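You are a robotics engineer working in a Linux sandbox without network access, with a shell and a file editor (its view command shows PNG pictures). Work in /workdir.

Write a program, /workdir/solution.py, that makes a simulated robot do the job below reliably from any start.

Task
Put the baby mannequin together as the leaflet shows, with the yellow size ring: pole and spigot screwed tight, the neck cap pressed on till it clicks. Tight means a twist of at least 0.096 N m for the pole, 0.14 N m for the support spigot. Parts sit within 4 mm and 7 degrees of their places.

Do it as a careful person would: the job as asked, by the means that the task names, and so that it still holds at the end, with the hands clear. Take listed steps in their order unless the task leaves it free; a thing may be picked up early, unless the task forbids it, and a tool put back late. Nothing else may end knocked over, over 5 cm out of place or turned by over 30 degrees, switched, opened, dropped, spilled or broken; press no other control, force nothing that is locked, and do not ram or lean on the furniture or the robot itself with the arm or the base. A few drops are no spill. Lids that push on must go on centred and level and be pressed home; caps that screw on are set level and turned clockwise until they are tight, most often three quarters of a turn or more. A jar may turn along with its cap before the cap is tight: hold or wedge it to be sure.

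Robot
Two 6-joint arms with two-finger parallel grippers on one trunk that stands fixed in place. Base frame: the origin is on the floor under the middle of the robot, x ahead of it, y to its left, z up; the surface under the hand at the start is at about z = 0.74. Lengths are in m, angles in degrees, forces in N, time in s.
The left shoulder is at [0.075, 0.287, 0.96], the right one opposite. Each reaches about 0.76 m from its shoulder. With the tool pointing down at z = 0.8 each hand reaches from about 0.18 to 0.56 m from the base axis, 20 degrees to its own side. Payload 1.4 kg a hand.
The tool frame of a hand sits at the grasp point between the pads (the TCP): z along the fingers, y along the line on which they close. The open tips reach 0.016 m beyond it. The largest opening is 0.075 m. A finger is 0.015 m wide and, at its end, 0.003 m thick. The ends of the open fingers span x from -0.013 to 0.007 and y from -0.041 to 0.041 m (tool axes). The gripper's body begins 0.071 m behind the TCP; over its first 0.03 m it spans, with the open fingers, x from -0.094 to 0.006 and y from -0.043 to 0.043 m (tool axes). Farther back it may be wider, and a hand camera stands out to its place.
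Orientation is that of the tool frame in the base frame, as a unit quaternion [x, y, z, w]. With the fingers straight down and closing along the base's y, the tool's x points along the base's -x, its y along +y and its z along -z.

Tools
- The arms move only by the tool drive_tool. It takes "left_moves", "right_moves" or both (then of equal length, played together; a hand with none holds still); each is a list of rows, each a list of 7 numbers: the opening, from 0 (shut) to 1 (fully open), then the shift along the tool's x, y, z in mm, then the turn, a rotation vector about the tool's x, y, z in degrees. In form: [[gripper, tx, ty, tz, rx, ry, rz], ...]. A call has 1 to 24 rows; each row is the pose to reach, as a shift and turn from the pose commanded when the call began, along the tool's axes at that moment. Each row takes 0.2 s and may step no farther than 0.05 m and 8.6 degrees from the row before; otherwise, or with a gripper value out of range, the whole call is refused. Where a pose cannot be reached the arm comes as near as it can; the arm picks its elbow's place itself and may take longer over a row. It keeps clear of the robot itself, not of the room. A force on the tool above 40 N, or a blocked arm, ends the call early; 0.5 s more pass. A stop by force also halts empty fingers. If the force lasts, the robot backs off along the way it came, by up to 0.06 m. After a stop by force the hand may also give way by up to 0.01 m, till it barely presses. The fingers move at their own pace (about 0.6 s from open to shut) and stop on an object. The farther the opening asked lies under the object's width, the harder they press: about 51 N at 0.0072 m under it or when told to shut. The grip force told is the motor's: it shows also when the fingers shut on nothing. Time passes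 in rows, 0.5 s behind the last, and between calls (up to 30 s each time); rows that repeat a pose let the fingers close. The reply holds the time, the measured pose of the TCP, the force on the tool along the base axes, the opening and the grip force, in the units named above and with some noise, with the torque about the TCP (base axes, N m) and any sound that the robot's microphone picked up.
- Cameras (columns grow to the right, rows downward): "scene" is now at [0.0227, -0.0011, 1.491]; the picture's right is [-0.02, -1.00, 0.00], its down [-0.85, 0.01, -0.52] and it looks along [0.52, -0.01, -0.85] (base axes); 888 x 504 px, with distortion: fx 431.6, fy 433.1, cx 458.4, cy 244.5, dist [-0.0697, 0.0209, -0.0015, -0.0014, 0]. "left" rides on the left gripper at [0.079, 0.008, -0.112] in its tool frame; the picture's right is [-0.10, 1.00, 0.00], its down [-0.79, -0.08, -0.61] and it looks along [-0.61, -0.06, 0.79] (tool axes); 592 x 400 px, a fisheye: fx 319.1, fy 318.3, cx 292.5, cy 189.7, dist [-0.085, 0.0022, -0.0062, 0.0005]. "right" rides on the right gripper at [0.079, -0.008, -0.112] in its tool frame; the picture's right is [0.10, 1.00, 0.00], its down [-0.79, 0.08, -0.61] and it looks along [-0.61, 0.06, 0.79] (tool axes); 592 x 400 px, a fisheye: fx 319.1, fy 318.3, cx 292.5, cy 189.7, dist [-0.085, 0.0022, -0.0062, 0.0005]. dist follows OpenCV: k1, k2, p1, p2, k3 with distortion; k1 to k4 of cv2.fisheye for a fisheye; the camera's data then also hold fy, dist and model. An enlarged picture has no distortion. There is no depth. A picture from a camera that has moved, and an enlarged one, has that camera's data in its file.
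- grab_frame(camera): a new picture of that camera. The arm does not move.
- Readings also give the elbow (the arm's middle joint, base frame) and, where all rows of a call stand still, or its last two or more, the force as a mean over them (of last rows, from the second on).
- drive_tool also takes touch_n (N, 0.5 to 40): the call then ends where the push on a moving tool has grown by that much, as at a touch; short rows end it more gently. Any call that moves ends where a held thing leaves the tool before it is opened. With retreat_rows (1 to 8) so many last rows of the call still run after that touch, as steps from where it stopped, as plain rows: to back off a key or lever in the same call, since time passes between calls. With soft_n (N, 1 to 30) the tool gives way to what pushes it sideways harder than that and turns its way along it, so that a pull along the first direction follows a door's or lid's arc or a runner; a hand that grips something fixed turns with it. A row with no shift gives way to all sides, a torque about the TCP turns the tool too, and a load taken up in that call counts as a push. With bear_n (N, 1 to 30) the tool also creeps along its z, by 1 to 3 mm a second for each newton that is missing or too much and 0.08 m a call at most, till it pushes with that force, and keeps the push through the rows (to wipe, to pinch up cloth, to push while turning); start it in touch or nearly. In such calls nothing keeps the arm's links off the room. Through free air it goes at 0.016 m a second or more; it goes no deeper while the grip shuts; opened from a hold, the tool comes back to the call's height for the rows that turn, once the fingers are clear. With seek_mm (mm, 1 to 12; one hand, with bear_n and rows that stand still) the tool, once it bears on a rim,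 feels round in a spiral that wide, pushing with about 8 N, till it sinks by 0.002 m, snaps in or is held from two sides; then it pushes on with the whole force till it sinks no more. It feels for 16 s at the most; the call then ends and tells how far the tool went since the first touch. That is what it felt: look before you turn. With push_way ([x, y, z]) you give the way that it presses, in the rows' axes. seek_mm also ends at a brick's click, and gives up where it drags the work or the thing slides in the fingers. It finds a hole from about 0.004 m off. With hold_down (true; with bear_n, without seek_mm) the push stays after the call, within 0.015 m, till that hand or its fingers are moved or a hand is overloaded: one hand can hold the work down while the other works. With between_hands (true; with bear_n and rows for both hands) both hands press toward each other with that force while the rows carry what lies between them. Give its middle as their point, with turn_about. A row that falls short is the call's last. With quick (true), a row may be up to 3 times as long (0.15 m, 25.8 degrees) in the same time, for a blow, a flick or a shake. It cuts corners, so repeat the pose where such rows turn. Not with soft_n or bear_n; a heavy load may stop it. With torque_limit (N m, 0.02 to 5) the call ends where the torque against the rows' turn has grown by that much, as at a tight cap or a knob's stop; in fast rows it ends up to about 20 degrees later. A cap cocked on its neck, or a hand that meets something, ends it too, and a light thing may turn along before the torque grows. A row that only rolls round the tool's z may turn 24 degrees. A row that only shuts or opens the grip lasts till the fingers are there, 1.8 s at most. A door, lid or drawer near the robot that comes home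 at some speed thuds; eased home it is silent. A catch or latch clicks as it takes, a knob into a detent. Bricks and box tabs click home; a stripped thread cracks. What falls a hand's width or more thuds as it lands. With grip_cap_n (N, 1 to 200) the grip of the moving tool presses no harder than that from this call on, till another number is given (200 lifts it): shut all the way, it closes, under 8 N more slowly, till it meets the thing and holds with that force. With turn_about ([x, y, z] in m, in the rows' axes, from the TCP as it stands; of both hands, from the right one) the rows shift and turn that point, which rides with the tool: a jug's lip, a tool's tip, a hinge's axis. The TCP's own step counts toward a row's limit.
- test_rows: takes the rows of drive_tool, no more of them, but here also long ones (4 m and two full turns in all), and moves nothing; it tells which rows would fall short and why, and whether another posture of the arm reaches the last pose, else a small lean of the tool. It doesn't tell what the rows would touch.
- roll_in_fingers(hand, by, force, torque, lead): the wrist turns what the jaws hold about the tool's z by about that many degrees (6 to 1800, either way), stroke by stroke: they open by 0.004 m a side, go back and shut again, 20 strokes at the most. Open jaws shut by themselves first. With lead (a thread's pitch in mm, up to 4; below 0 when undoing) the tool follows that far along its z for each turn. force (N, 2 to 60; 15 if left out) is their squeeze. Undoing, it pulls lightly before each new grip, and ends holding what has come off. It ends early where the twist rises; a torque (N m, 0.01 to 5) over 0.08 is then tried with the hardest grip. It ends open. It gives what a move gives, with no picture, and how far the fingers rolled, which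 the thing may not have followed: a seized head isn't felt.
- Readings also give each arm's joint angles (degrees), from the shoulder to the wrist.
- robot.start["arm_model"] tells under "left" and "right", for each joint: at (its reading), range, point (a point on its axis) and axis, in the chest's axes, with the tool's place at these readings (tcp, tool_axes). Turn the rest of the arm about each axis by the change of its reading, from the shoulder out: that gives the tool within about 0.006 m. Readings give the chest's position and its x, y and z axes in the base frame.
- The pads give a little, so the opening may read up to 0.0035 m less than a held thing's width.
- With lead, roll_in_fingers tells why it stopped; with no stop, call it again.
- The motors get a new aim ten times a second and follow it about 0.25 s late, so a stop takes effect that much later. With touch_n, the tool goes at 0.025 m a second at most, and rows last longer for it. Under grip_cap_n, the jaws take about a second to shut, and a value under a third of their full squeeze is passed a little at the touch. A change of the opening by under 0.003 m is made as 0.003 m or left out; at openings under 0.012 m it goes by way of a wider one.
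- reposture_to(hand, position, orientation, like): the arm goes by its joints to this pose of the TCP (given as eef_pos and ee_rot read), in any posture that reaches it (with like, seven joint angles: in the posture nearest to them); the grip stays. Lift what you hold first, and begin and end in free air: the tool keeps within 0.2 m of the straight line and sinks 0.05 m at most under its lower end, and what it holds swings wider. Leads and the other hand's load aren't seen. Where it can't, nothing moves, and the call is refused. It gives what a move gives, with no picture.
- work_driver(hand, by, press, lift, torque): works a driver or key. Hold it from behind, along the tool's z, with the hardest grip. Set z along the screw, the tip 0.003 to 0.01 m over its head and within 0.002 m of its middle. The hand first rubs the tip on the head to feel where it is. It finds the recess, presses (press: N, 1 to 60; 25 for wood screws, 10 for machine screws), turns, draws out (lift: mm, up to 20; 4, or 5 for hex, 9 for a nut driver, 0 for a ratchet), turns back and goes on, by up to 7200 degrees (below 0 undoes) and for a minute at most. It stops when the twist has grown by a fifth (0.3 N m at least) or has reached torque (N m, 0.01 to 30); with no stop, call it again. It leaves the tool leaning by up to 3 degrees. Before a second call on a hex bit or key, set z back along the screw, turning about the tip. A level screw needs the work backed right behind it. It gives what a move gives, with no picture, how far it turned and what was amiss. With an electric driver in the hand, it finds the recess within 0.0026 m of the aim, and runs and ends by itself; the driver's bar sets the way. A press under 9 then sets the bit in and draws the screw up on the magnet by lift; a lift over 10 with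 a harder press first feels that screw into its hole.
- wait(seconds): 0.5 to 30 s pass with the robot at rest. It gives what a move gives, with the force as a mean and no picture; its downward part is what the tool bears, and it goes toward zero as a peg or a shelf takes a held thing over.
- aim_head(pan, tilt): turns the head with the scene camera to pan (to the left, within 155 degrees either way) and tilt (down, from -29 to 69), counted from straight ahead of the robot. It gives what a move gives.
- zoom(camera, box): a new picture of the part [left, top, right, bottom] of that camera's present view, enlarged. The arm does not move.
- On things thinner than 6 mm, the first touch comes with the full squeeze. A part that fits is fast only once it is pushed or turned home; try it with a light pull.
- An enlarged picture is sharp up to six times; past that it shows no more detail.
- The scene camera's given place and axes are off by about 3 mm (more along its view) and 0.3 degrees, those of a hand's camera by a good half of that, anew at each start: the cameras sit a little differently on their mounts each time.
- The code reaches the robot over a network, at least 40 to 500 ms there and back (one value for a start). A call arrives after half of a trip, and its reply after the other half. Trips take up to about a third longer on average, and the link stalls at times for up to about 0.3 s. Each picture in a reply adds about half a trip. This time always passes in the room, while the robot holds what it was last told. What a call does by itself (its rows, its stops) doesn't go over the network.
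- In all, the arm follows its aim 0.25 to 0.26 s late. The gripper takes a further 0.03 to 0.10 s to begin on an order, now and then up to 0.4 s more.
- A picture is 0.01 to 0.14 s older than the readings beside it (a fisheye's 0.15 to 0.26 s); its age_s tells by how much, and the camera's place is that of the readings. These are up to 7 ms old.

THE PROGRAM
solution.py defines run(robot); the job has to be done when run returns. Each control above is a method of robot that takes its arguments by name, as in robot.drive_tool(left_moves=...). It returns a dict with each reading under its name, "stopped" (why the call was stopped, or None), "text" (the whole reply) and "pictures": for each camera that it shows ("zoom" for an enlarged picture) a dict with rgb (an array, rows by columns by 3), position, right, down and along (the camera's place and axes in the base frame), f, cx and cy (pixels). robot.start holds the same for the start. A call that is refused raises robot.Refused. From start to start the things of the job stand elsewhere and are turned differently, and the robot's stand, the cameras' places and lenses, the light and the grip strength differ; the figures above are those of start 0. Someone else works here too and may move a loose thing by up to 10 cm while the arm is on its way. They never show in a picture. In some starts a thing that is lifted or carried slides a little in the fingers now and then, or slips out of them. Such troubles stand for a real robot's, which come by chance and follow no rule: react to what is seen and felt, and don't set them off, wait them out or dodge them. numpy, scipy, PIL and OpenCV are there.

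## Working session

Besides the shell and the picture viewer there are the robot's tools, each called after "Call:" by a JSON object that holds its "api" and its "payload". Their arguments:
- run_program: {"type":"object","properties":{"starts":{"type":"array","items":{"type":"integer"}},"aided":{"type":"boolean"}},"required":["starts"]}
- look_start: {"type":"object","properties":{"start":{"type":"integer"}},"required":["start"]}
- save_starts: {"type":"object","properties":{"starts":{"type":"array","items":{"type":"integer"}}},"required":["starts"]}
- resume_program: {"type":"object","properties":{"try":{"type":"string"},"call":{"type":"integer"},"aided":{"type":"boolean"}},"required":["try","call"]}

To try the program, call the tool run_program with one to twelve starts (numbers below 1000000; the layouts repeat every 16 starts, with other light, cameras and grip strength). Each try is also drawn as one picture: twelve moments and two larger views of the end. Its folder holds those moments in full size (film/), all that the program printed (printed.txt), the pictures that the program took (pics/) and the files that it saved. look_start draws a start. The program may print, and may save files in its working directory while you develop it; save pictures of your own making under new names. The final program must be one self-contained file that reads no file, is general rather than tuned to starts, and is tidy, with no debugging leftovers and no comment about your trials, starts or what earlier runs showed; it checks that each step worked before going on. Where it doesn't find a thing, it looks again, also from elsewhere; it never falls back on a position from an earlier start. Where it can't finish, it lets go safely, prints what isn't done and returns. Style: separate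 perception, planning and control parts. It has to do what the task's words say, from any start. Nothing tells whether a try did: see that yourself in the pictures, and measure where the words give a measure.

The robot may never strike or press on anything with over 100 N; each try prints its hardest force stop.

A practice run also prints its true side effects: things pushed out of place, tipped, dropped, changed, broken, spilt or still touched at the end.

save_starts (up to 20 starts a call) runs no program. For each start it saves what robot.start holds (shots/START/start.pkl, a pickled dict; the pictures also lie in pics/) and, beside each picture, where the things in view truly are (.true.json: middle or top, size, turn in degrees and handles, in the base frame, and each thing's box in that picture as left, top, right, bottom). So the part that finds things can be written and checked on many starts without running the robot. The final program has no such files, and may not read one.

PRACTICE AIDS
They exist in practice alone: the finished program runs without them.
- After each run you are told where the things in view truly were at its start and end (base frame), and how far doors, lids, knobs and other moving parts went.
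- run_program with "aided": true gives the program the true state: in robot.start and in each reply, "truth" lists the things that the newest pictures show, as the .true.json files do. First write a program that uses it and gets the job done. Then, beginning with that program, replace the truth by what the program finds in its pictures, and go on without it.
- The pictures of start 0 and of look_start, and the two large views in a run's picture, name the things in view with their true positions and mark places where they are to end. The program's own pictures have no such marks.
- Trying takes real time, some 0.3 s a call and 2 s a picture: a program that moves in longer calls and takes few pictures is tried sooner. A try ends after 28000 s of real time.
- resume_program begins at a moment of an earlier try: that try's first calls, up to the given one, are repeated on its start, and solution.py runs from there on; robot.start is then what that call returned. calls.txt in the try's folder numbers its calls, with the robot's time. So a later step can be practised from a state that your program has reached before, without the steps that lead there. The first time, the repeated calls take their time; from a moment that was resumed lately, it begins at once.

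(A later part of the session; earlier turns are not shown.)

```bash
cd /workdir && cat src/20_fit.py src/40_kin.py
```

```text
# ======================================================================================
# Perception: fitting shapes to the edges in pictures
# ======================================================================================

# Usual colour of each material as (warmth = log R/B, log brightness), the table's being zero.
TONES = np.array([(0, 0), (0.7, 0.25), (1.5, -0.1), (2.0, 0.3), (-0.6, -0.5), (1.15, 0.2),
                  (0.4, -0.8), (0.3, 0.0), (0.45, 0.3), (0.4, -0.3)])


class Frame:
    """A pose, given in a parent frame, that fits may correct."""

    def __init__(self, T, parent=None):
        self.T, self.parent = np.array(T, float), parent

    def chain(self):
        return [self] + (self.parent.chain() if self.parent else [])

    def world(self):
        return self.parent.world() @ self.T if self.parent else self.T.copy()

    def join(self, parent):
        """Stays where it is, but moves with this parent from now on."""
        self.T, self.parent = inv(parent.world()) @ self.world() if parent else self.world(), parent


class Body(Frame):
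    def __init__(self, name, shape, T, parent=None):
        super().__init__(T, parent)
        self.name, self.shape = name, shape
        self.spread = np.diag(np.repeat([2 * MM, 2 * DEG], 3) ** 2)

    def middle(self):
        return apply(self.world(), self.shape.centre)

    def lowest(self):
        return apply(self.world(), self.shape.corners)[:, 2].min()

    def surface(self):
        """Comes up out of the table, where a fit has left it too low."""
        if self.parent is None:
            self.T = shift(UP * max(TABLE_Z - self.lowest(), 0)) @ self.T

    def leeway(self, shifts, turns):
        """The covariance if its middle is so far off along the base's axes (mm), and turned about them."""
        A = np.kron(np.eye(2), self.world()[:3, :3].T)
        A[:3, 3:] = np.cross(self.shape.centre, A[3:, 3:].T).T
        return (A * np.r_[np.ones(3) * shifts * MM, np.ones(3) * turns * DEG] ** 2) @ A.T

    def loosen(self, shifts, turns):
        self.spread = self.leeway(shifts, turns)

    def slack(self):
        """The covariance of how a touch may move it: on its host, on the table, or in the fingers."""
        if isinstance(self.parent, Body):
            return self.leeway(0.4, (0.5, 0.5, 3 if self.name == "hip" else 0.5))
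        if self.parent is None and self.T[2, 2] > np.cos(DEG) and self.T[2, 3] < TABLE_Z + 2 * MM:
            return self.leeway((2, 2, 0.2), (0.1, 0.1, 2.5))
        return self.leeway(2, 2.5)

    def unsettle(self, scale=1.0):
        self.spread = self.spread + scale ** 2 * self.slack()


def tones_of(rgb):
    """Warmth, brightness, greenness and glare of each pixel."""
    r, g, b = cv2.split(cv2.GaussianBlur(np.log(rgb.astype(np.float32) + 10), (0, 0), 0.6))
    return cv2.merge([r - b, (r + g + b) / 3, g - (r + b) / 2, ((r - 5.52) / 0.04).clip(0, 1)])


class View(Frame):
    """One picture with its lens; the frame is the camera's (x right, y down, z ahead)."""

    def __init__(self, picture, T=None, parent=None):
        super().__init__(self.told(picture) if T is None else T, parent)
        self.f = np.array([picture["f"], picture.get("fy", picture["f"])])
        self.c = np.array([picture["cx"], picture["cy"]])
        self.model, self.dist = picture.get("model"), picture.get("dist")
        self.size = np.array(picture["rgb"].shape[1::-1])
        self.tones, self.screens = tones_of(picture["rgb"]), []

    @staticmethod
    def told(picture):
        axes = np.c_[picture["right"], picture["down"], picture["along"]]
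        return pose(Rotation.from_matrix(axes).as_matrix(), picture["position"])

    def eye(self):
        return self.world()[:3, 3]

    def distort(self, x, y, z):
        k = self.dist
        if self.model == "fisheye":
            r = np.maximum(np.hypot(x, y), 1e-9)
            t = np.minimum(np.arctan2(r, z), 1.35)
            s = t * (1 + t * t * (k[0] + t * t * (k[1] + t * t * (k[2] + t * t * k[3])))) / r
            return np.stack([x * s, y * s], -1)
        z = np.maximum(z, 1e-4)
        a, b = x / z, y / z
        if self.model == "radial":
            r2 = np.minimum(a * a + b * b, 4)
            g = 1 + k[0] * r2 + k[1] * r2 * r2
            a, b = (a * g + 2 * k[2] * a * b + k[3] * (r2 + 2 * a * a),
                    b * g + k[2] * (r2 + 2 * b * b) + 2 * k[3] * a * b)
        return np.stack([a, b], -1)

    def project(self, points):
        local = apply(inv(self.world()), points)
        return self.distort(*np.moveaxis(local, -1, 0)) * self.f + self.c

    def rays(self, pixels):
        goal = (np.asarray(pixels, float) - self.c) / self.f

        def direction(p):
            if self.model != "fisheye":
                return unit(np.concatenate([p, np.ones_like(p[..., :1])], -1))
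            t = norm(p)[..., None]
            return np.concatenate([unit(p) * np.sin(t), np.cos(t)], -1)

        guess = goal.copy()
        for _ in range(8 if self.model else 0):
            guess += goal - self.distort(*np.moveaxis(direction(guess), -1, 0))
        return direction(guess) @ self.world()[:3, :3].T

    def on_level(self, pixels, z):
        rays, eye = self.rays(pixels), self.eye()
        return eye + rays * ((z - eye[2]) / np.minimum(rays[..., 2], -1e-3))[..., None]

    def shows(self, pixels, margin=0):
        inside = ((pixels >= margin) & (pixels <= self.size - 1 - margin)).all(-1)
        return inside & (norm(pixels - self.c) < 290) if self.model == "fisheye" else inside

    def sample(self, pixels):
        return cv2.remap(self.tones, pixels.astype(np.float32), None, cv2.INTER_LINEAR,
                         borderMode=cv2.BORDER_REPLICATE)

    def freeze(self):
        """Stays true to the moment it was taken, wherever the hands go."""
        self.join(None)
        self.screens = [Body(b.name, b.shape, b.world()) for b in self.screens]
        return self

    def sharpen(self, volume, enlargements, f=1400.0):
        """Becomes a sharp view of a volume, pieced together from enlargements of its parts."""
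        local = apply(inv(self.world()), volume)
        spots = local[:, :2] / local[:, 2:] * f
        low, size = spots.min(0), np.ptp(spots, axis=0).astype(int)
        u, v = np.meshgrid(*(np.arange(n, dtype=np.float32) + np.float32(a) for n, a in zip(size, low)))
        self.tones = self.sample(self.distort(u, v, f) * self.f + self.c)
        self.f, self.c, self.size, self.model = np.full(2, f), -low, size, None
        for picture in enlargements:
            k, tones = f / picture["f"], tones_of(picture["rgb"])
            placing = np.c_[np.eye(2) * k, self.c - k * np.array([picture["cx"], picture["cy"]])]
            plain = cv2.warpAffine(self.tones, placing, tones.shape[1::-1], flags=cv2.WARP_INVERSE_MAP)[::9, ::9]
            tones[..., :3] += np.median((plain - tones[::9, ::9])[plain[..., 1] > 0], 0)[:3]
            cv2.warpAffine(tones, placing, size.tolist(), self.tones, borderMode=cv2.BORDER_TRANSPARENT)


def first_hit(eye, rays, bodies):
    """Depth, material and the body's number (-1: none) for rays from one eye."""
    depth = np.full(len(rays), np.inf)
    material = np.where(rays[:, 2] < -0.1, TABLE, OTHER)
    owner = np.full(len(rays), -1)
    for number, body in enumerate(bodies):
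        back = inv(body.world())
        t, face = body.shape.cast(apply(back, eye), rays @ back[:3, :3].T)
        nearer = t < depth
        depth[nearer], owner[nearer] = t[nearer], number
        material[nearer] = body.shape.material[face[nearer]]
    return depth, material, owner


class Edges:
    """A body's outline in one view, and how much each spot across it looks like that edge."""

    def __init__(self, view, body, scenery, reach, count):
        self.view, self.body = view, body
        T, eye = body.world(), view.eye()
        self.scale = view.f[0] / max(norm(body.middle() - eye), 0.05)
        step = max(4 / self.scale, 9 * body.shape.radius / count)
        local, run, crease = body.shape.outline(apply(inv(T), eye), step)
        points = apply(T, local)
        pixels = view.project(points)
        along = unit(view.project(points + run @ T[:3, :3].T * 1e-4) - pixels)
        across = along[:, ::-1] * [1, -1]
        keep = view.shows(pixels, 3)
        local, points, pixels, along, across, crease = (
            a[keep] for a in (local, points, pixels, along, across, crease))
        self.count = 0
        if not len(local):
            return
        rays = view.rays(np.r_[pixels - 1.5 * across, pixels + 1.5 * across])
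        bodies = [body] + [b for b in scenery + view.screens if b is not body]
        depth, material, owner = (a.reshape(2, -1) for a in first_hit(eye, rays, bodies))
        own_depth = norm(points - eye)
        slack = 0.6 * MM + 4 / self.scale
        keep = (depth.max(0) > own_depth - slack) & (owner == 0).any(0)
        keep &= ~((owner > 0) & (depth < own_depth - slack - 2 * MM)).any(0)
        self.local, self.pixels, self.across = local[keep], pixels[keep], across[keep]
        self.material, self.crease = material[:, keep], crease[keep]
        self.count = len(self.local)
        if self.count:
            self._measure(along[keep], float(np.clip(reach * self.scale, 3, 90)))

    def _measure(self, along, reach):
        self.pitch = max(0.5, reach / 24)
        n, w = int(np.ceil(reach / self.pitch)), 3
        marks = np.arange(-n - w, n + w + 1) * self.pitch
        line = self.pixels[:, None] + self.across[:, None] * marks[:, None]
        spread = max(1.0, self.pitch)
        profile = sum(self.view.sample(line + along[:, None] * k * spread) for k in (-2, -1, 0, 1, 2))
        length = 2 * n + 1
        jump = sum(weight * (profile[:, w + k:w + k + length] - profile[:, w - k:w - k + length])
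                   for k, weight in ((1, 0.45), (2, 0.35), (3, 0.2))) / 5
        before, after = self.material
        expected = TONES[after] - TONES[before]
        vague = np.isin(self.material, (STEEL, OTHER)).any(0)
        warm = np.where(vague, np.abs(expected[:, 0]) > 0.8, np.abs(expected[:, 0]) > 0.25)
        light = ~vague & (np.abs(expected[:, 1]) > 0.6)
        size = np.hypot(jump[..., 0], jump[..., 1])
        agreement = (jump[..., :2] * unit(np.sign(expected) * np.c_[warm, 0.7 * light])[:, None]).sum(2)
        strength = np.where((warm | light)[:, None], np.minimum(size, 2 * agreement), size).clip(0)
        full = np.where(warm | light, 0.22, 0.1)[:, None]
        left, mid, right = strength[:, :-2], strength[:, 1:-1], strength[:, 2:]
        peak = (mid >= left) & (mid > right) & self.view.shows(line[:, w + 1:-w - 1], 2)
        between = 0.5 * (left - right) / np.minimum(left - 2 * mid + right, -1e-6)
        score = np.where(peak, mid ** 3 / (mid ** 3 + full ** 3) * (1 + 0.5 * np.minimum(mid, 1)), 0)
        best = np.argsort(-score, axis=1)[:, :5]
        self.score = np.take_along_axis(score, best, 1)
        self.offset = np.take_along_axis(marks[w + 1:-w - 1] + between.clip(-1, 1) * self.pitch, best, 1)
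        self.trust = np.where((self.material == STEEL).any(0) & ~warm, 0.5, 1.0)

    def pull(self, sigma):
        """World points, their gradients, and how far and how surely the edges pull them."""
        points = apply(self.body.world(), self.local)
        pixels = self.view.project(points + np.r_[np.zeros((1, 3)), np.eye(3) * 1e-5][:, None])
        place = ((pixels - self.pixels) * self.across).sum(2)
        gap = self.offset - place[0][:, None]
        likely = self.score * np.exp(-0.5 * (gap / sigma) ** 2)
        total = likely.sum(1) + 1e-12
        self.found = total / (total + 0.15)
        self.gap = (likely * gap).sum(1) / total
        return points, (place[1:] - place[0]).T / 1e-5, self.gap, self.found * self.trust


class Prior:
    """Lets a fit move a frame: spreads along and about its own axes, or a full covariance."""

    def __init__(self, frame, spread, T=None):
        spread = np.asarray(spread, float)
        self.frame, self.T = frame, frame.T.copy() if T is None else T
        self.information = np.diag(spread ** -2.0) if spread.ndim == 1 else np.linalg.inv(spread)

    def miss(self):
        return twist(inv(self.T) @ self.frame.T)


class Fit:
    """Moves the frames that have priors till the bodies' outlines lie on the views' edges."""

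    def __init__(self, views, bodies, priors, scenery=(), reach=8 * MM, count=150, finest=0.8):
        self.priors = priors
        scenery = list(bodies) + [b for b in scenery if b not in bodies]
        while True:
            self.edges = [Edges(v, b, scenery, reach, count) for v in views for b in bodies]
            self.edges = [e for e in self.edges if e.count]
            for share in (0.5, 0.5, 0.35, 0.35, 0.25, 0.25, 0.18):
                self._step(share * reach, finest)
            if reach * 0.18 * max([e.scale for e in self.edges] + [0]) < finest:
                break
            reach *= 0.36

    def _step(self, width, finest):
        n = 6 * len(self.priors)
        H, g = np.zeros((n, n)), np.zeros(n)
        for e in self.edges:
            sigma = max(width * e.scale, finest)
            points, gradient, gap, weight = e.pull(sigma)
            J = np.zeros((len(points), n))
            for i, prior in enumerate(self.priors):
                sign = (prior.frame in e.body.chain()) - (prior.frame in e.view.chain())
                if sign:
                    W = prior.frame.world()
                    local = gradient @ W[:3, :3]
                    J[:, 6 * i:6 * i + 6] = sign * np.c_[local, np.cross(apply(inv(W), points), local)]
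            weight = weight / (sigma ** 2 + (0.25 * MM * e.scale) ** 2)
            H += (J.T * weight) @ J
            g += J.T @ (weight * gap)
        self.evidence = H.copy()
        for i, prior in enumerate(self.priors):
            span = slice(6 * i, 6 * i + 6)
            H[span, span] += prior.information
            g[span] -= prior.information @ prior.miss()
        self.covariance = np.linalg.inv(H)
        for prior, move in zip(self.priors, (self.covariance @ g).reshape(-1, 6)):
            prior.frame.T = prior.frame.T @ untwist(move)

    def spread_of(self, frame):
        i = 6 * [prior.frame for prior in self.priors].index(frame)
        return self.covariance[i:i + 6, i:i + 6]

    def support(self, body=None, view=None):
        """The share of the visible outline that was found, and how many points that is."""
        chosen = [e for e in self.edges if body in (None, e.body) and view in (None, e.view)]
        found = sum((e.found * e.trust).sum() for e in chosen)
        return found / max(sum(e.trust.sum() for e in chosen), 1), found

    def denies(self, body):
        """Whether the views show the place where a body is thought to be, but not the body."""
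        shown = sum(e.trust.sum() for e in self.edges if body in (None, e.body))
        return shown > 12 and self.support(body)[0] < 0.4


# ======================================================================================
# Planning: the arm's linkage
# ======================================================================================

def rotations(axis, angles):
    """Rotation matrices about one axis, for an array of angles."""
    K = np.cross(np.eye(3), axis)
    angles = np.asarray(angles)[..., None, None]
    return np.eye(3) + np.sin(angles) * K + (1 - np.cos(angles)) * (K @ K)


def poses(R, p):
    T = np.zeros(np.broadcast_shapes(R.shape[:-2], np.shape(p)[:-1]) + (4, 4))
    T[..., :3, :3], T[..., :3, 3], T[..., 3, 3] = R, p, 1
    return T


def leaning(azimuth, tilt):
    """The tool's axes when it points down, tipped by tilt toward azimuth, its camera behind."""
    return rotations(UP, azimuth) @ rotations(EY, -np.asarray(tilt)) @ np.diag([-1.0, 1, -1])


class Linkage:
    """The six joints of one arm, about its shoulder. Works on single postures and on arrays."""
    POINTS = np.array([(0, 0, 0), (20, 0, 0), (20, 0, 264), (-40, 0, 509), (-40, 0, 583), (-40, 0, 583)]) * MM
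    TCP = np.array([44, 0, 166.3]) * MM

    def __init__(self, side, ranges):
        self.side = side
        self.low, self.high = np.radians(np.delete(np.array(ranges), 2, 0)).T
        self.axes = np.array([-side * UP, EY, EY, EY, -side * EX, EY])
        self.rest = np.array([[1.0, 0, 0], [0, 0, -side], [0, side, 0]])
        self.tool = pose(self.rest, self.POINTS[5] + self.rest @ self.TCP)

    def frames(self, q):
        """How each of the six links has moved from its place at all angles zero."""
        q, T, links = np.asarray(q), np.eye(4), []
        for i, (point, axis) in enumerate(zip(self.POINTS, self.axes)):
            R = rotations(axis, q[..., i])
            T = T @ poses(R, point - R @ point)
            links.append(T)
        return links

    def forward(self, q):
        return self.frames(q)[5] @ self.tool

    def jacobian(self, q):
        links = self.frames(q)
        tcp = (links[5] @ self.tool)[:3, 3]
        axes = np.array([T[:3, :3] @ axis for T, axis in zip(links, self.axes)])
        points = np.array([apply(T, point) for T, point in zip(links, self.POINTS)])
        return np.r_[np.cross(axes, tcp - points).T, axes.T]

    def inverse(self, T):
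        """The posture with the elbow up; not a number where the pose is out of reach."""
        R = T[..., :3, :3]
        wrist = T[..., :3, 3] - R @ self.TCP
        azimuth = np.arctan2(wrist[..., 1], wrist[..., 0])
        M = rotations(UP, -azimuth) @ R @ self.rest.T
        s = -self.side
        pitch = np.arctan2(M[..., 0, 1] * s, M[..., 2, 1] * s) % (2 * np.pi)
        roll = np.arctan2(M[..., 1, 0] * s, -M[..., 1, 2] * s)
        (_, shoulder, elbow, knuckle, centre, _) = self.POINTS
        upper, fore, last = norm(elbow - shoulder), norm(knuckle - elbow), norm(centre - knuckle)
        x = np.hypot(wrist[..., 0], wrist[..., 1]) - shoulder[0] - last * np.sin(pitch)
        z = wrist[..., 2] - last * np.cos(pitch)
        c = (x * x + z * z - upper ** 2 - fore ** 2) / (2 * upper * fore)
        bend = np.arccos(np.where(np.abs(c) <= 1, c, np.nan))
        lift = np.arctan2(x, z) - np.arctan2(fore * np.sin(bend), upper + fore * c)
        bend = bend + angle(knuckle - elbow, UP)
        return np.stack([s * azimuth, lift, bend, pitch - lift - bend,
                         np.arccos(np.clip(M[..., 1, 1], -1, 1)), roll], -1)

    def margin(self, q):
        """How far a posture is from the joints' ends and from the stretched arm."""
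        ends = np.minimum(q - self.low, self.high - q).min(-1)
        return np.nan_to_num(np.minimum(ends, (q[..., 2] - 24 * DEG) / 2), nan=-1.0)

    def weight(self, q):
        """Roughly the torque that gravity puts on each joint."""
        links = self.frames(q)
        masses = [(1, (20, 0, 130), 1.4), (2, (-20, 0, 390), 1.0), (3, (-40, 0, 565), 0.8),
                  (5, (-40, -81 * self.side, 583), 0.6)]
        torques = np.zeros(6)
        for link, centre, mass in masses:
            centre = apply(links[link], np.array(centre) * MM)
            for j in range(link + 1):
                lever = centre - apply(links[j], self.POINTS[j])
                torques[j] += np.cross(lever, -9.81 * mass * UP) @ links[j][:3, :3] @ self.axes[j]
        return torques
```

```bash
cd /workdir && cat src/45_hand.py src/47_cell.py
```

```text
# ======================================================================================
# Perception: where a hand truly is
# ======================================================================================

def balls(*rows):
    return np.array(rows, float).reshape(-1, 4) * MM


def chain_of_balls(a, b, radius, count):
    return balls(*[(*p, radius) for p in np.linspace(a, b, count)])


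# Balls (x, y, z, radius) that cover the links, the gripper's body and one finger.
LINK_BALLS = {1: chain_of_balls((20, 0, 100), (20, 0, 264), 48, 4),
              2: chain_of_balls((-40, 0, 290), (-40, 0, 509), 42, 7),
              3: balls((-40, 0, 545, 38), (-40, 0, 583, 38), (-70, 0, 583, 38), (-100, 0, 583, 38))}
PALM_BALLS = np.r_[balls(*[(x, y, -88, 19) for x in (-77, -44, -11) for y in (-27, 0, 27)]),
                   balls((-44, 0, -115, 36), (-44, 0, -145, 36), (83, 0, -117, 22)),
                   chain_of_balls((0, 0, -130), (55, 0, -125), 14, 4)]
FINGER_BALLS = np.concatenate([chain_of_balls((low + r, r, z), (6.5 - r, r, z), r, count)
                               for z, low, r, count in ((14, -5, 1.8, 3), (9, -9.5, 2, 4), (3, -14, 2.3, 4),
                                                        (-4, -19, 2.7, 4), (-12, -25, 3.4, 4),
                                                        (-22, -32, 4.5, 4), (-33, -40, 6, 4),
                                                        (-46, -56, 8.5, 4), (-62, -94, 12, 5))])
FINGERS = {side: finger(side) for side in (1, -1)}
PALM = Shape(box(BLACK, (-94, 12), (-62, 62), (-100, -55)),
             rod(BLACK, [(38, -200), (38, -100)], sides=12, at=shift(EX * -44 * MM)))
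CAMERA = Shape(box(BLACK, (62, 96), (-24, 24), (-130, -94)), box(BLACK, (-10, 62), (-14, 14), (-142, -114)))
LINKS = {1: Shape(rod(OTHER, [(50, 0), (50, 310)], sides=10, at=shift(EX * 20 * MM))),
         2: Shape(rod(OTHER, [(46, 250), (46, 550)], sides=10, at=shift(EX * -40 * MM))),
         3: Shape(box(OTHER, (-130, 0), (-40, 40), (509, 622)))}
OPEN = 0.075


def tool_balls(opening):
    side = FINGER_BALLS + (0, min(opening, OPEN) / 2, 0, 0)
    return np.r_[PALM_BALLS, side, side * (1, -1, 1, 1)]


class Hand:
    """An arm's readings, and a running estimate of how the true arm differs from them.

    The differences are: an offset of each joint, a shift and turn of the shoulder, the joints'
    give under weight, their backlash, a shift of the tool, and a rest that fades with travel.
    """
    OFFSET, SHOULDER, GIVE, LASH, TOOL, REST = (slice(6 * i, 6 * i + 6) for i in range(6))
    USUAL = np.r_[0, 0.008, -0.005, 0.045, 0, 0, 0.011, 0, -0.003, 0, -0.018, 0,
                  0, 0.001, 0.001, 0.011, 0.011, 0, -0.0023, -0.0015, 0, -0.0013, -0.002, -0.0015,
                  np.zeros(12)]
    SPREAD = np.r_[0.015, 0.018, 0.02, 0.035, 0.035, 0.04, 0.008, 0.005, 0.005, 0.005, 0.008, 0.004,
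                   1e-6, 0.001, 0.002, 0.008, 0.008, 1e-6, [0.001] * 6,
                   [0.0007] * 3, [0.003] * 3, [0.001] * 3, [0.003] * 3]

    def __init__(self, name, start):
        self.name, self.side = name, 1 if name == "left" else -1
        self.linkage = Linkage(self.side, start["arm_model"][name]["range"])
        self.shoulder = shift(np.round(start["chest position"], 3) + (0.06, 0.3 * self.side, 0))
        self.errors, self.covariance = self.USUAL.copy(), np.diag(self.SPREAD ** 2)
        self.q, self.lash, self.load = None, np.zeros(6), None
        self.tool = Frame(np.eye(4))
        self.fingers = [Body("finger", FINGERS[side], np.eye(4), self.tool) for side in (1, -1)]
        self.palm = Body("palm", PALM, np.eye(4), self.tool)
        self.camera = Body("camera", CAMERA, np.eye(4), self.tool)
        self.links = {i: Body("link", shape, np.eye(4)) for i, shape in LINKS.items()}
        self.read(start)
        self.mount = inv(self.told(self.q)) @ View.told(start["pictures"][name])

    def told(self, q):
        """The tool's pose as the motors give it."""
        return self.shoulder @ self.linkage.forward(q)

    def read(self, reply):
        """Takes in a reply, merging its joint angles and its tool pose."""
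        q = np.radians(np.delete(reply[self.name + "_joint angles"], 2))
        T, J = self.told(q), self.linkage.jacobian(q)
        R = Rotation.from_quat(reply[self.name + "_ee_rot"]).as_matrix()
        miss = np.r_[reply[self.name + "_eef_pos"] - T[:3, 3], rotvec(R @ T[:3, :3].T)]
        weights = np.repeat([0.12 * MM, 0.06 * DEG], 3) ** -2.0
        q += np.linalg.solve((J.T * weights) @ J + np.eye(6) / (0.06 * DEG) ** 2, J.T @ (weights * miss))
        if self.q is not None:
            step = q - self.q
            self.lash = np.clip(self.lash + step / (0.15 * DEG), -1, 1)
            fade = np.ones(len(self.errors))
            fade[self.REST] = np.exp(-max(np.abs(step).max() - 0.1 * DEG, 0) / 0.5)
            self.errors *= fade
            self.covariance = self.covariance * np.outer(fade, fade) + np.diag((1 - fade ** 2) * self.SPREAD ** 2)
        self.q, self.width = q, reply[self.name + "_width"]
        self.squeeze = reply[self.name + "_finger_force"]
        self.force = np.array(reply.get(self.name + "_mean force", reply[self.name + "_force"]))
        self._place()

    def _place(self):
        self.tool.T = self.true(self.q)
        for body, side in zip(self.fingers, (1, -1)):
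            body.T = shift(EY * side * self.width / 2)
        frames = self.linkage.frames(self.actual())
        for i, body in self.links.items():
            body.T = self.base() @ frames[i]

    def bodies(self):
        return [*self.fingers, self.palm, self.camera, *self.links.values()]

    def base(self):
        return self.shoulder @ untwist(self.errors[self.SHOULDER])

    def bias(self, q):
        """The true joint angles less the read ones."""
        e = self.errors
        return e[self.OFFSET] + e[self.GIVE] * self.torque(q) + e[self.LASH] * self.lash

    def torque(self, q):
        return self.linkage.weight(q) + self.load_torque(q)

    def load_torque(self, q):
        """What the weight of the thing held puts on the joints."""
        if self.load is None:
            return np.zeros(6)
        lever = self.linkage.forward(q)[:3, :3] @ apply(self.load.T, self.load.shape.centre)
        weight = -9.81 * MASSES[self.load.name] * UP
        return self.linkage.jacobian(q).T @ np.r_[weight, np.cross(lever, weight)]

    def jacobian(self, point):
        """How a point of the tool shifts, and how the tool turns, with each joint."""
        J = np.kron(np.eye(2), self.base()[:3, :3]) @ self.linkage.jacobian(self.actual())
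        J[:3] += np.cross(J[3:].T, self.tool.T[:3, :3] @ np.asarray(point, float)).T
        return J

    def true(self, q):
        e = self.errors
        return self.base() @ self.linkage.forward(q + self.bias(q)) @ untwist(e[self.TOOL] + e[self.REST])

    def rough(self, T):
        """The true joint angles for true tool poses."""
        return self.linkage.inverse(inv(self.base()) @ T)

    def solve(self, T):
        """The readings at which the tool truly has this pose."""
        e = self.errors
        actual = self.rough(T @ inv(untwist(e[self.TOOL] + e[self.REST])))
        if self.margin(actual) < -0.5 * DEG:
            raise Trouble("a pose is out of reach")
        return actual - self.bias(actual - self.bias(actual))

    def margin(self, actual):
        return self.linkage.margin(actual - self.errors[self.OFFSET])

    def _sensitivity(self):
        """How the tool's pose, along its own axes, depends on the differences."""
        actual, base = self.actual(), np.eye(6)
        T = self.linkage.forward(actual)
        J = self.linkage.jacobian(actual)
        base[:3, 3:] = np.cross(np.eye(3), T[:3, 3]).T
        into_tool = np.kron(np.eye(2), T[:3, :3].T)
        return np.c_[into_tool @ np.c_[J, base, J * self.torque(self.q), J * self.lash], np.eye(6), np.eye(6)]

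    def prior(self):
        G = self._sensitivity()
        return Prior(self.tool, G @ self.covariance @ G.T + np.diag(np.repeat([0.2 * MM, 0.04 * DEG], 3) ** 2))

    def learn(self, prior, spread):
        """Takes in the pose, and its covariance, that a fit has given the tool."""
        gain = self.covariance @ self._sensitivity().T @ prior.information
        self.errors = self.errors + gain @ prior.miss()
        self.covariance = self.covariance - gain @ (np.linalg.inv(prior.information) - spread) @ gain.T
        self._place()

    def doubt(self):
        """How far off the estimate of the grasp point may be."""
        G = self._sensitivity()[:3]
        return np.sqrt(np.trace(G @ self.covariance @ G.T))

    def actual(self):
        return self.q + self.bias(self.q)

    def balls(self, actual, on_tool):
        """The centres of the balls that cover the arm at true joint angles, and their radii."""
        frames = self.linkage.frames(actual)
        sets = [(frames[i], b) for i, b in LINK_BALLS.items()] + [(frames[5] @ self.linkage.tool, on_tool)]
        centres = [b[:, :3] @ np.swapaxes(T[..., :3, :3], -1, -2) + T[..., None, :3, 3] for T, b in sets]
        return apply(self.base(), np.concatenate(centres, -2)), np.concatenate([b[:, 3] for _, b in sets])

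# ======================================================================================
# Perception: keeping track of the hands and the things
# ======================================================================================

class Cell:
    """The robot, its cameras, and what is known about the things before it."""

    WORKPLACE = np.array(list(itertools.product((0.24, 0.85), (-0.58, 0.7), (TABLE_Z, 0.88))))
    LARGE = ("hip", "waist", "chest", "foot", "holder", "board")
    SMALL = ("arm", "arm", "neck", "cap", "yellow", "blue", "cover", "spigot", "pole")

    def __init__(self, robot):
        self.robot = robot
        self.hands = [Hand(name, robot.start) for name in HANDS]
        self.things = []
        self.head = self.table = None
        self.clicks = 0
        self.lenses = {name: View(picture) for name, picture in robot.start["pictures"].items()}

    def call(self, control, **arguments):
        try:
            reply = getattr(self.robot, control)(**arguments)
        except self.robot.Refused as refusal:
            raise Trouble(f"{control} was refused: {refusal}") from refusal
        for hand in self.hands:
            hand.read(reply)
        self.clicks += "click" in reply["text"]
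        return reply

    def named(self, name):
        return [body for body in self.things if body.name == name]

    def mounted(self, name):
        return [body for body in self.named(name) if body.chain()[-1] in self.named("foot")]

    def family(self, body):
        return [b for b in self.things if b.chain()[-1] is body.chain()[-1]]

    def missing(self):
        return list((Counter(self.LARGE + self.SMALL) - Counter(b.name for b in self.things)).elements())

    def forget(self, body):
        self.things = [b for b in self.things if b is not body]
        for hand in self.hands:
            hand.load = None if hand.load is body else hand.load

    def other(self, hand):
        return self.hands[1 - self.hands.index(hand)]

    def holder_of(self, body):
        return next((hand for hand in self.hands if hand.tool in body.chain()), None)

    def marks(self):
        """The things that stand firm at well-known places."""
        return [b for b in self.things if b.name not in LYING + ("leaflet",) and not self.holder_of(b)]

    def view(self, hand=None, point=None, span=None):
        """A picture by a hand's camera or the head's; enlarged if a point and its span are given."""
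        camera = hand.name if hand else "scene"
        lens = self.lenses[camera]
        lens.T, lens.parent = (hand.mount, hand.tool) if hand else (np.eye(4), self.head)
        if point is None:
            picture = self.robot.grab_frame(camera=camera)["pictures"][camera]
        else:
            half = np.clip(span / 2 * lens.f[0] / norm(point - lens.eye()), 42, 150)
            half = half * (np.ones(2) if hand else lens.size / lens.size[1])
            middle = np.clip(lens.project(point), half, lens.size - half)
            frame = np.r_[middle - half, middle + half].astype(int).tolist()
            picture = self.robot.zoom(camera=camera, box=frame)["pictures"]["zoom"]
        view = View(picture, lens.T, lens.parent)
        view.screens = [body for h in self.hands for body in h.bodies()
                        if not (h is hand and (body is h.camera or body.name == "link"))]
        return view

    def views_of(self, body, hand):
        return [self.view(hand), self.view(None, body.middle(), 2.5 * body.shape.radius + 0.05)]

    def overview(self, f=1400.0):
        """A sharp view of the whole workplace by the head's camera."""
        view = self.view()
        pixels = view.project(self.WORKPLACE)
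        size = (0.93 * view.size * view.f[0] / f).astype(int)
        low, high = np.maximum(pixels.min(0), 0), np.minimum(pixels.max(0), view.size) - size
        corners = [np.linspace(a, b, int((b - a) / (0.85 * n)) + 2).astype(int) for a, b, n in zip(low, high, size)]
        boxes = [np.r_[corner, corner + size].tolist() for corner in itertools.product(*corners)]
        view.sharpen(self.WORKPLACE, [self.robot.zoom(camera="scene", box=b)["pictures"]["zoom"] for b in boxes], f)
        return view

    def survey(self):
        """Maps the table, finds the things on it, and from their sizes how the head's camera sits."""
        self.head = Frame(View.told(self.robot.grab_frame(camera="scene")["pictures"]["scene"]))
        plain, view = self.view(), self.overview()
        self.table = Table(plain)
        search = Search([plain], self.table, [])
        search.gather(["leaflet"], 0.3)
        search = Search([view], self.table, search.known)
        search.gather(self.LARGE, 0.35)
        self.things = search.known
        marks = self.marks()
        for body in marks:
            body.loosen((10, 10, 0.05), (0.02, 0.02, 3))
        priors = [Prior(self.head, np.r_[4 * MM, 4 * MM, 8 * MM, np.full(3, 0.35 * DEG)])]
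        Fit([view], marks, priors + [Prior(b, b.spread) for b in marks], self.things, 4 * MM)
        for body in marks:
            body.spread = body.slack() / 16
        self.table.mark_clutter(Evidence(view, self.table, self.things))
        self.seek([view])
        return view.freeze()

    def seek(self, views):
        """Finds those of the missing things that the views show; gives the spots where the rest may lie."""
        search = Search(views, self.table, self.things)
        search.gather(self.missing())
        note("  seek", len(views), [truth(self, b) for b in search.known[len(self.things):]])
        self.things = search.known
        return self.table.hideouts(search)

    def observe(self, views, sought, hands=(), reach=5 * MM):
        """Fits some things, what is joined to them, and hands to the views; changes nothing if these deny it."""
        loose = [b for b in self.things if any(b in self.family(body) for body in sought)]
        marks = [b for b in self.marks() if hands and b not in loose]
        for scale in (0, 3):
            by_hand = [hand.prior() for hand in hands]
            priors = by_hand + [Prior(body, body.spread + scale ** 2 * body.slack()) for body in loose]
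            fit = Fit(views, loose + marks, priors, self.things, reach + 3 * scale * MM)
            report(self, views, sought, hands, priors, fit, scale)
            if not any(fit.denies(body) for body in [*sought, *[None] * bool(hands)]):
                for hand, prior in zip(hands, by_hand):
                    hand.learn(prior, fit.spread_of(hand.tool))
                for body in loose:
                    body.surface()
                    body.spread = fit.spread_of(body) + body.slack() / 36
                return True
            for prior in priors:
                prior.frame.T = prior.T
        return False

    def confirm(self, views, sought, hands=(), reach=5 * MM):
        if not self.observe(views, sought, hands, reach):
            raise Trouble(f"the {' or the '.join(body.name for body in sought)} is not where it was")

    def strays(self, view):
        """The things on the table that a view does not show at their places."""
        return [body for body in self.things if body.parent is None and body.name != "leaflet"
                and not self.observe([view], [body], reach=4 * MM)]

    def trace(self, root, views):
        """Follows a thing that carries others to where it has been shoved."""
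        family, before = self.family(root), root.T
        search = Search(views, self.table, [b for b in self.things if b not in family])
        moves = poses(np.eye(3), np.mgrid[-0.14:0.14:0.007, -0.14:0.14:0.007, 0:1].reshape(3, -1).T)
        worth = sum(search.weigh(b.shape, moves @ b.world())[0] * b.shape.areas.sum() for b in family)
        root.T = moves[worth.argmax()] @ before
        root.unsettle(3)
        if not self.observe(views, [root], reach=10 * MM):
            root.T = before

    def reconsider(self, body, views):
        """Searches anew for a thing whose outline misleads; tells whether it lies much otherwise than thought."""
        search, T = Search(views, self.table, [b for b in self.things if b is not body]), body.world()
        guesses = [T, T @ turn(EX * np.pi, body.shape.centre)] + search.guesses(body.name, True)
        offers = [search.judge(body.name, guess, True) for guess in guesses]
        worth, sure, _, best = max(offers, key=lambda offer: offer[0])
        axes = (0, 2) if body.name in SYMMETRY else (2,)
        same = [offer[0] for offer in offers if norm(offer[3].middle() - body.middle()) < 4 * MM
                and all(angle(offer[3].T[:3, k], T[:3, k]) < 12 * DEG for k in axes)]
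        note("  reconsider", [round(o[0], 2) for o in offers], sure, same, truth(self, body), truth(self, best))
        if sure > 0.5 and worth > 1.12 * max(same, default=0):
            body.T, body.spread = best.T, best.spread
            return True
        return False

    def locate(self, hand):
        """Finds where a hand truly is from its camera's view of the things, and gives that view."""
        view, marks, prior = self.view(hand), self.marks(), hand.prior()
        Fit([view], marks, [prior], self.things, float(np.clip(2.5 * hand.doubt(), 4 * MM, 40 * MM)), 60)
        fit = Fit([view], marks, [prior], self.things, 3 * MM, 100)
        share, amount = fit.support()
        note("  locate", hand.name, share, amount, prior.miss() * 1e3)
        if share < 0.55 or amount < 60:
            hand.tool.T = prior.T
        else:
            hand.learn(prior, fit.spread_of(hand.tool))
        return view.freeze()

    def find_mount(self, hand):
        """Finds how the camera sits on the hand from its view of the fingers."""
        view = self.view(hand)
        view.screens = [hand.palm]
        fit = Fit([view], hand.fingers, [Prior(view, np.repeat([1.7 * MM, 0.17 * DEG], 3))], (), 6 * MM, 200)
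        if fit.support()[0] > 0.55:
            hand.mount = view.T
        return fit.support()[0] > 0.55
```

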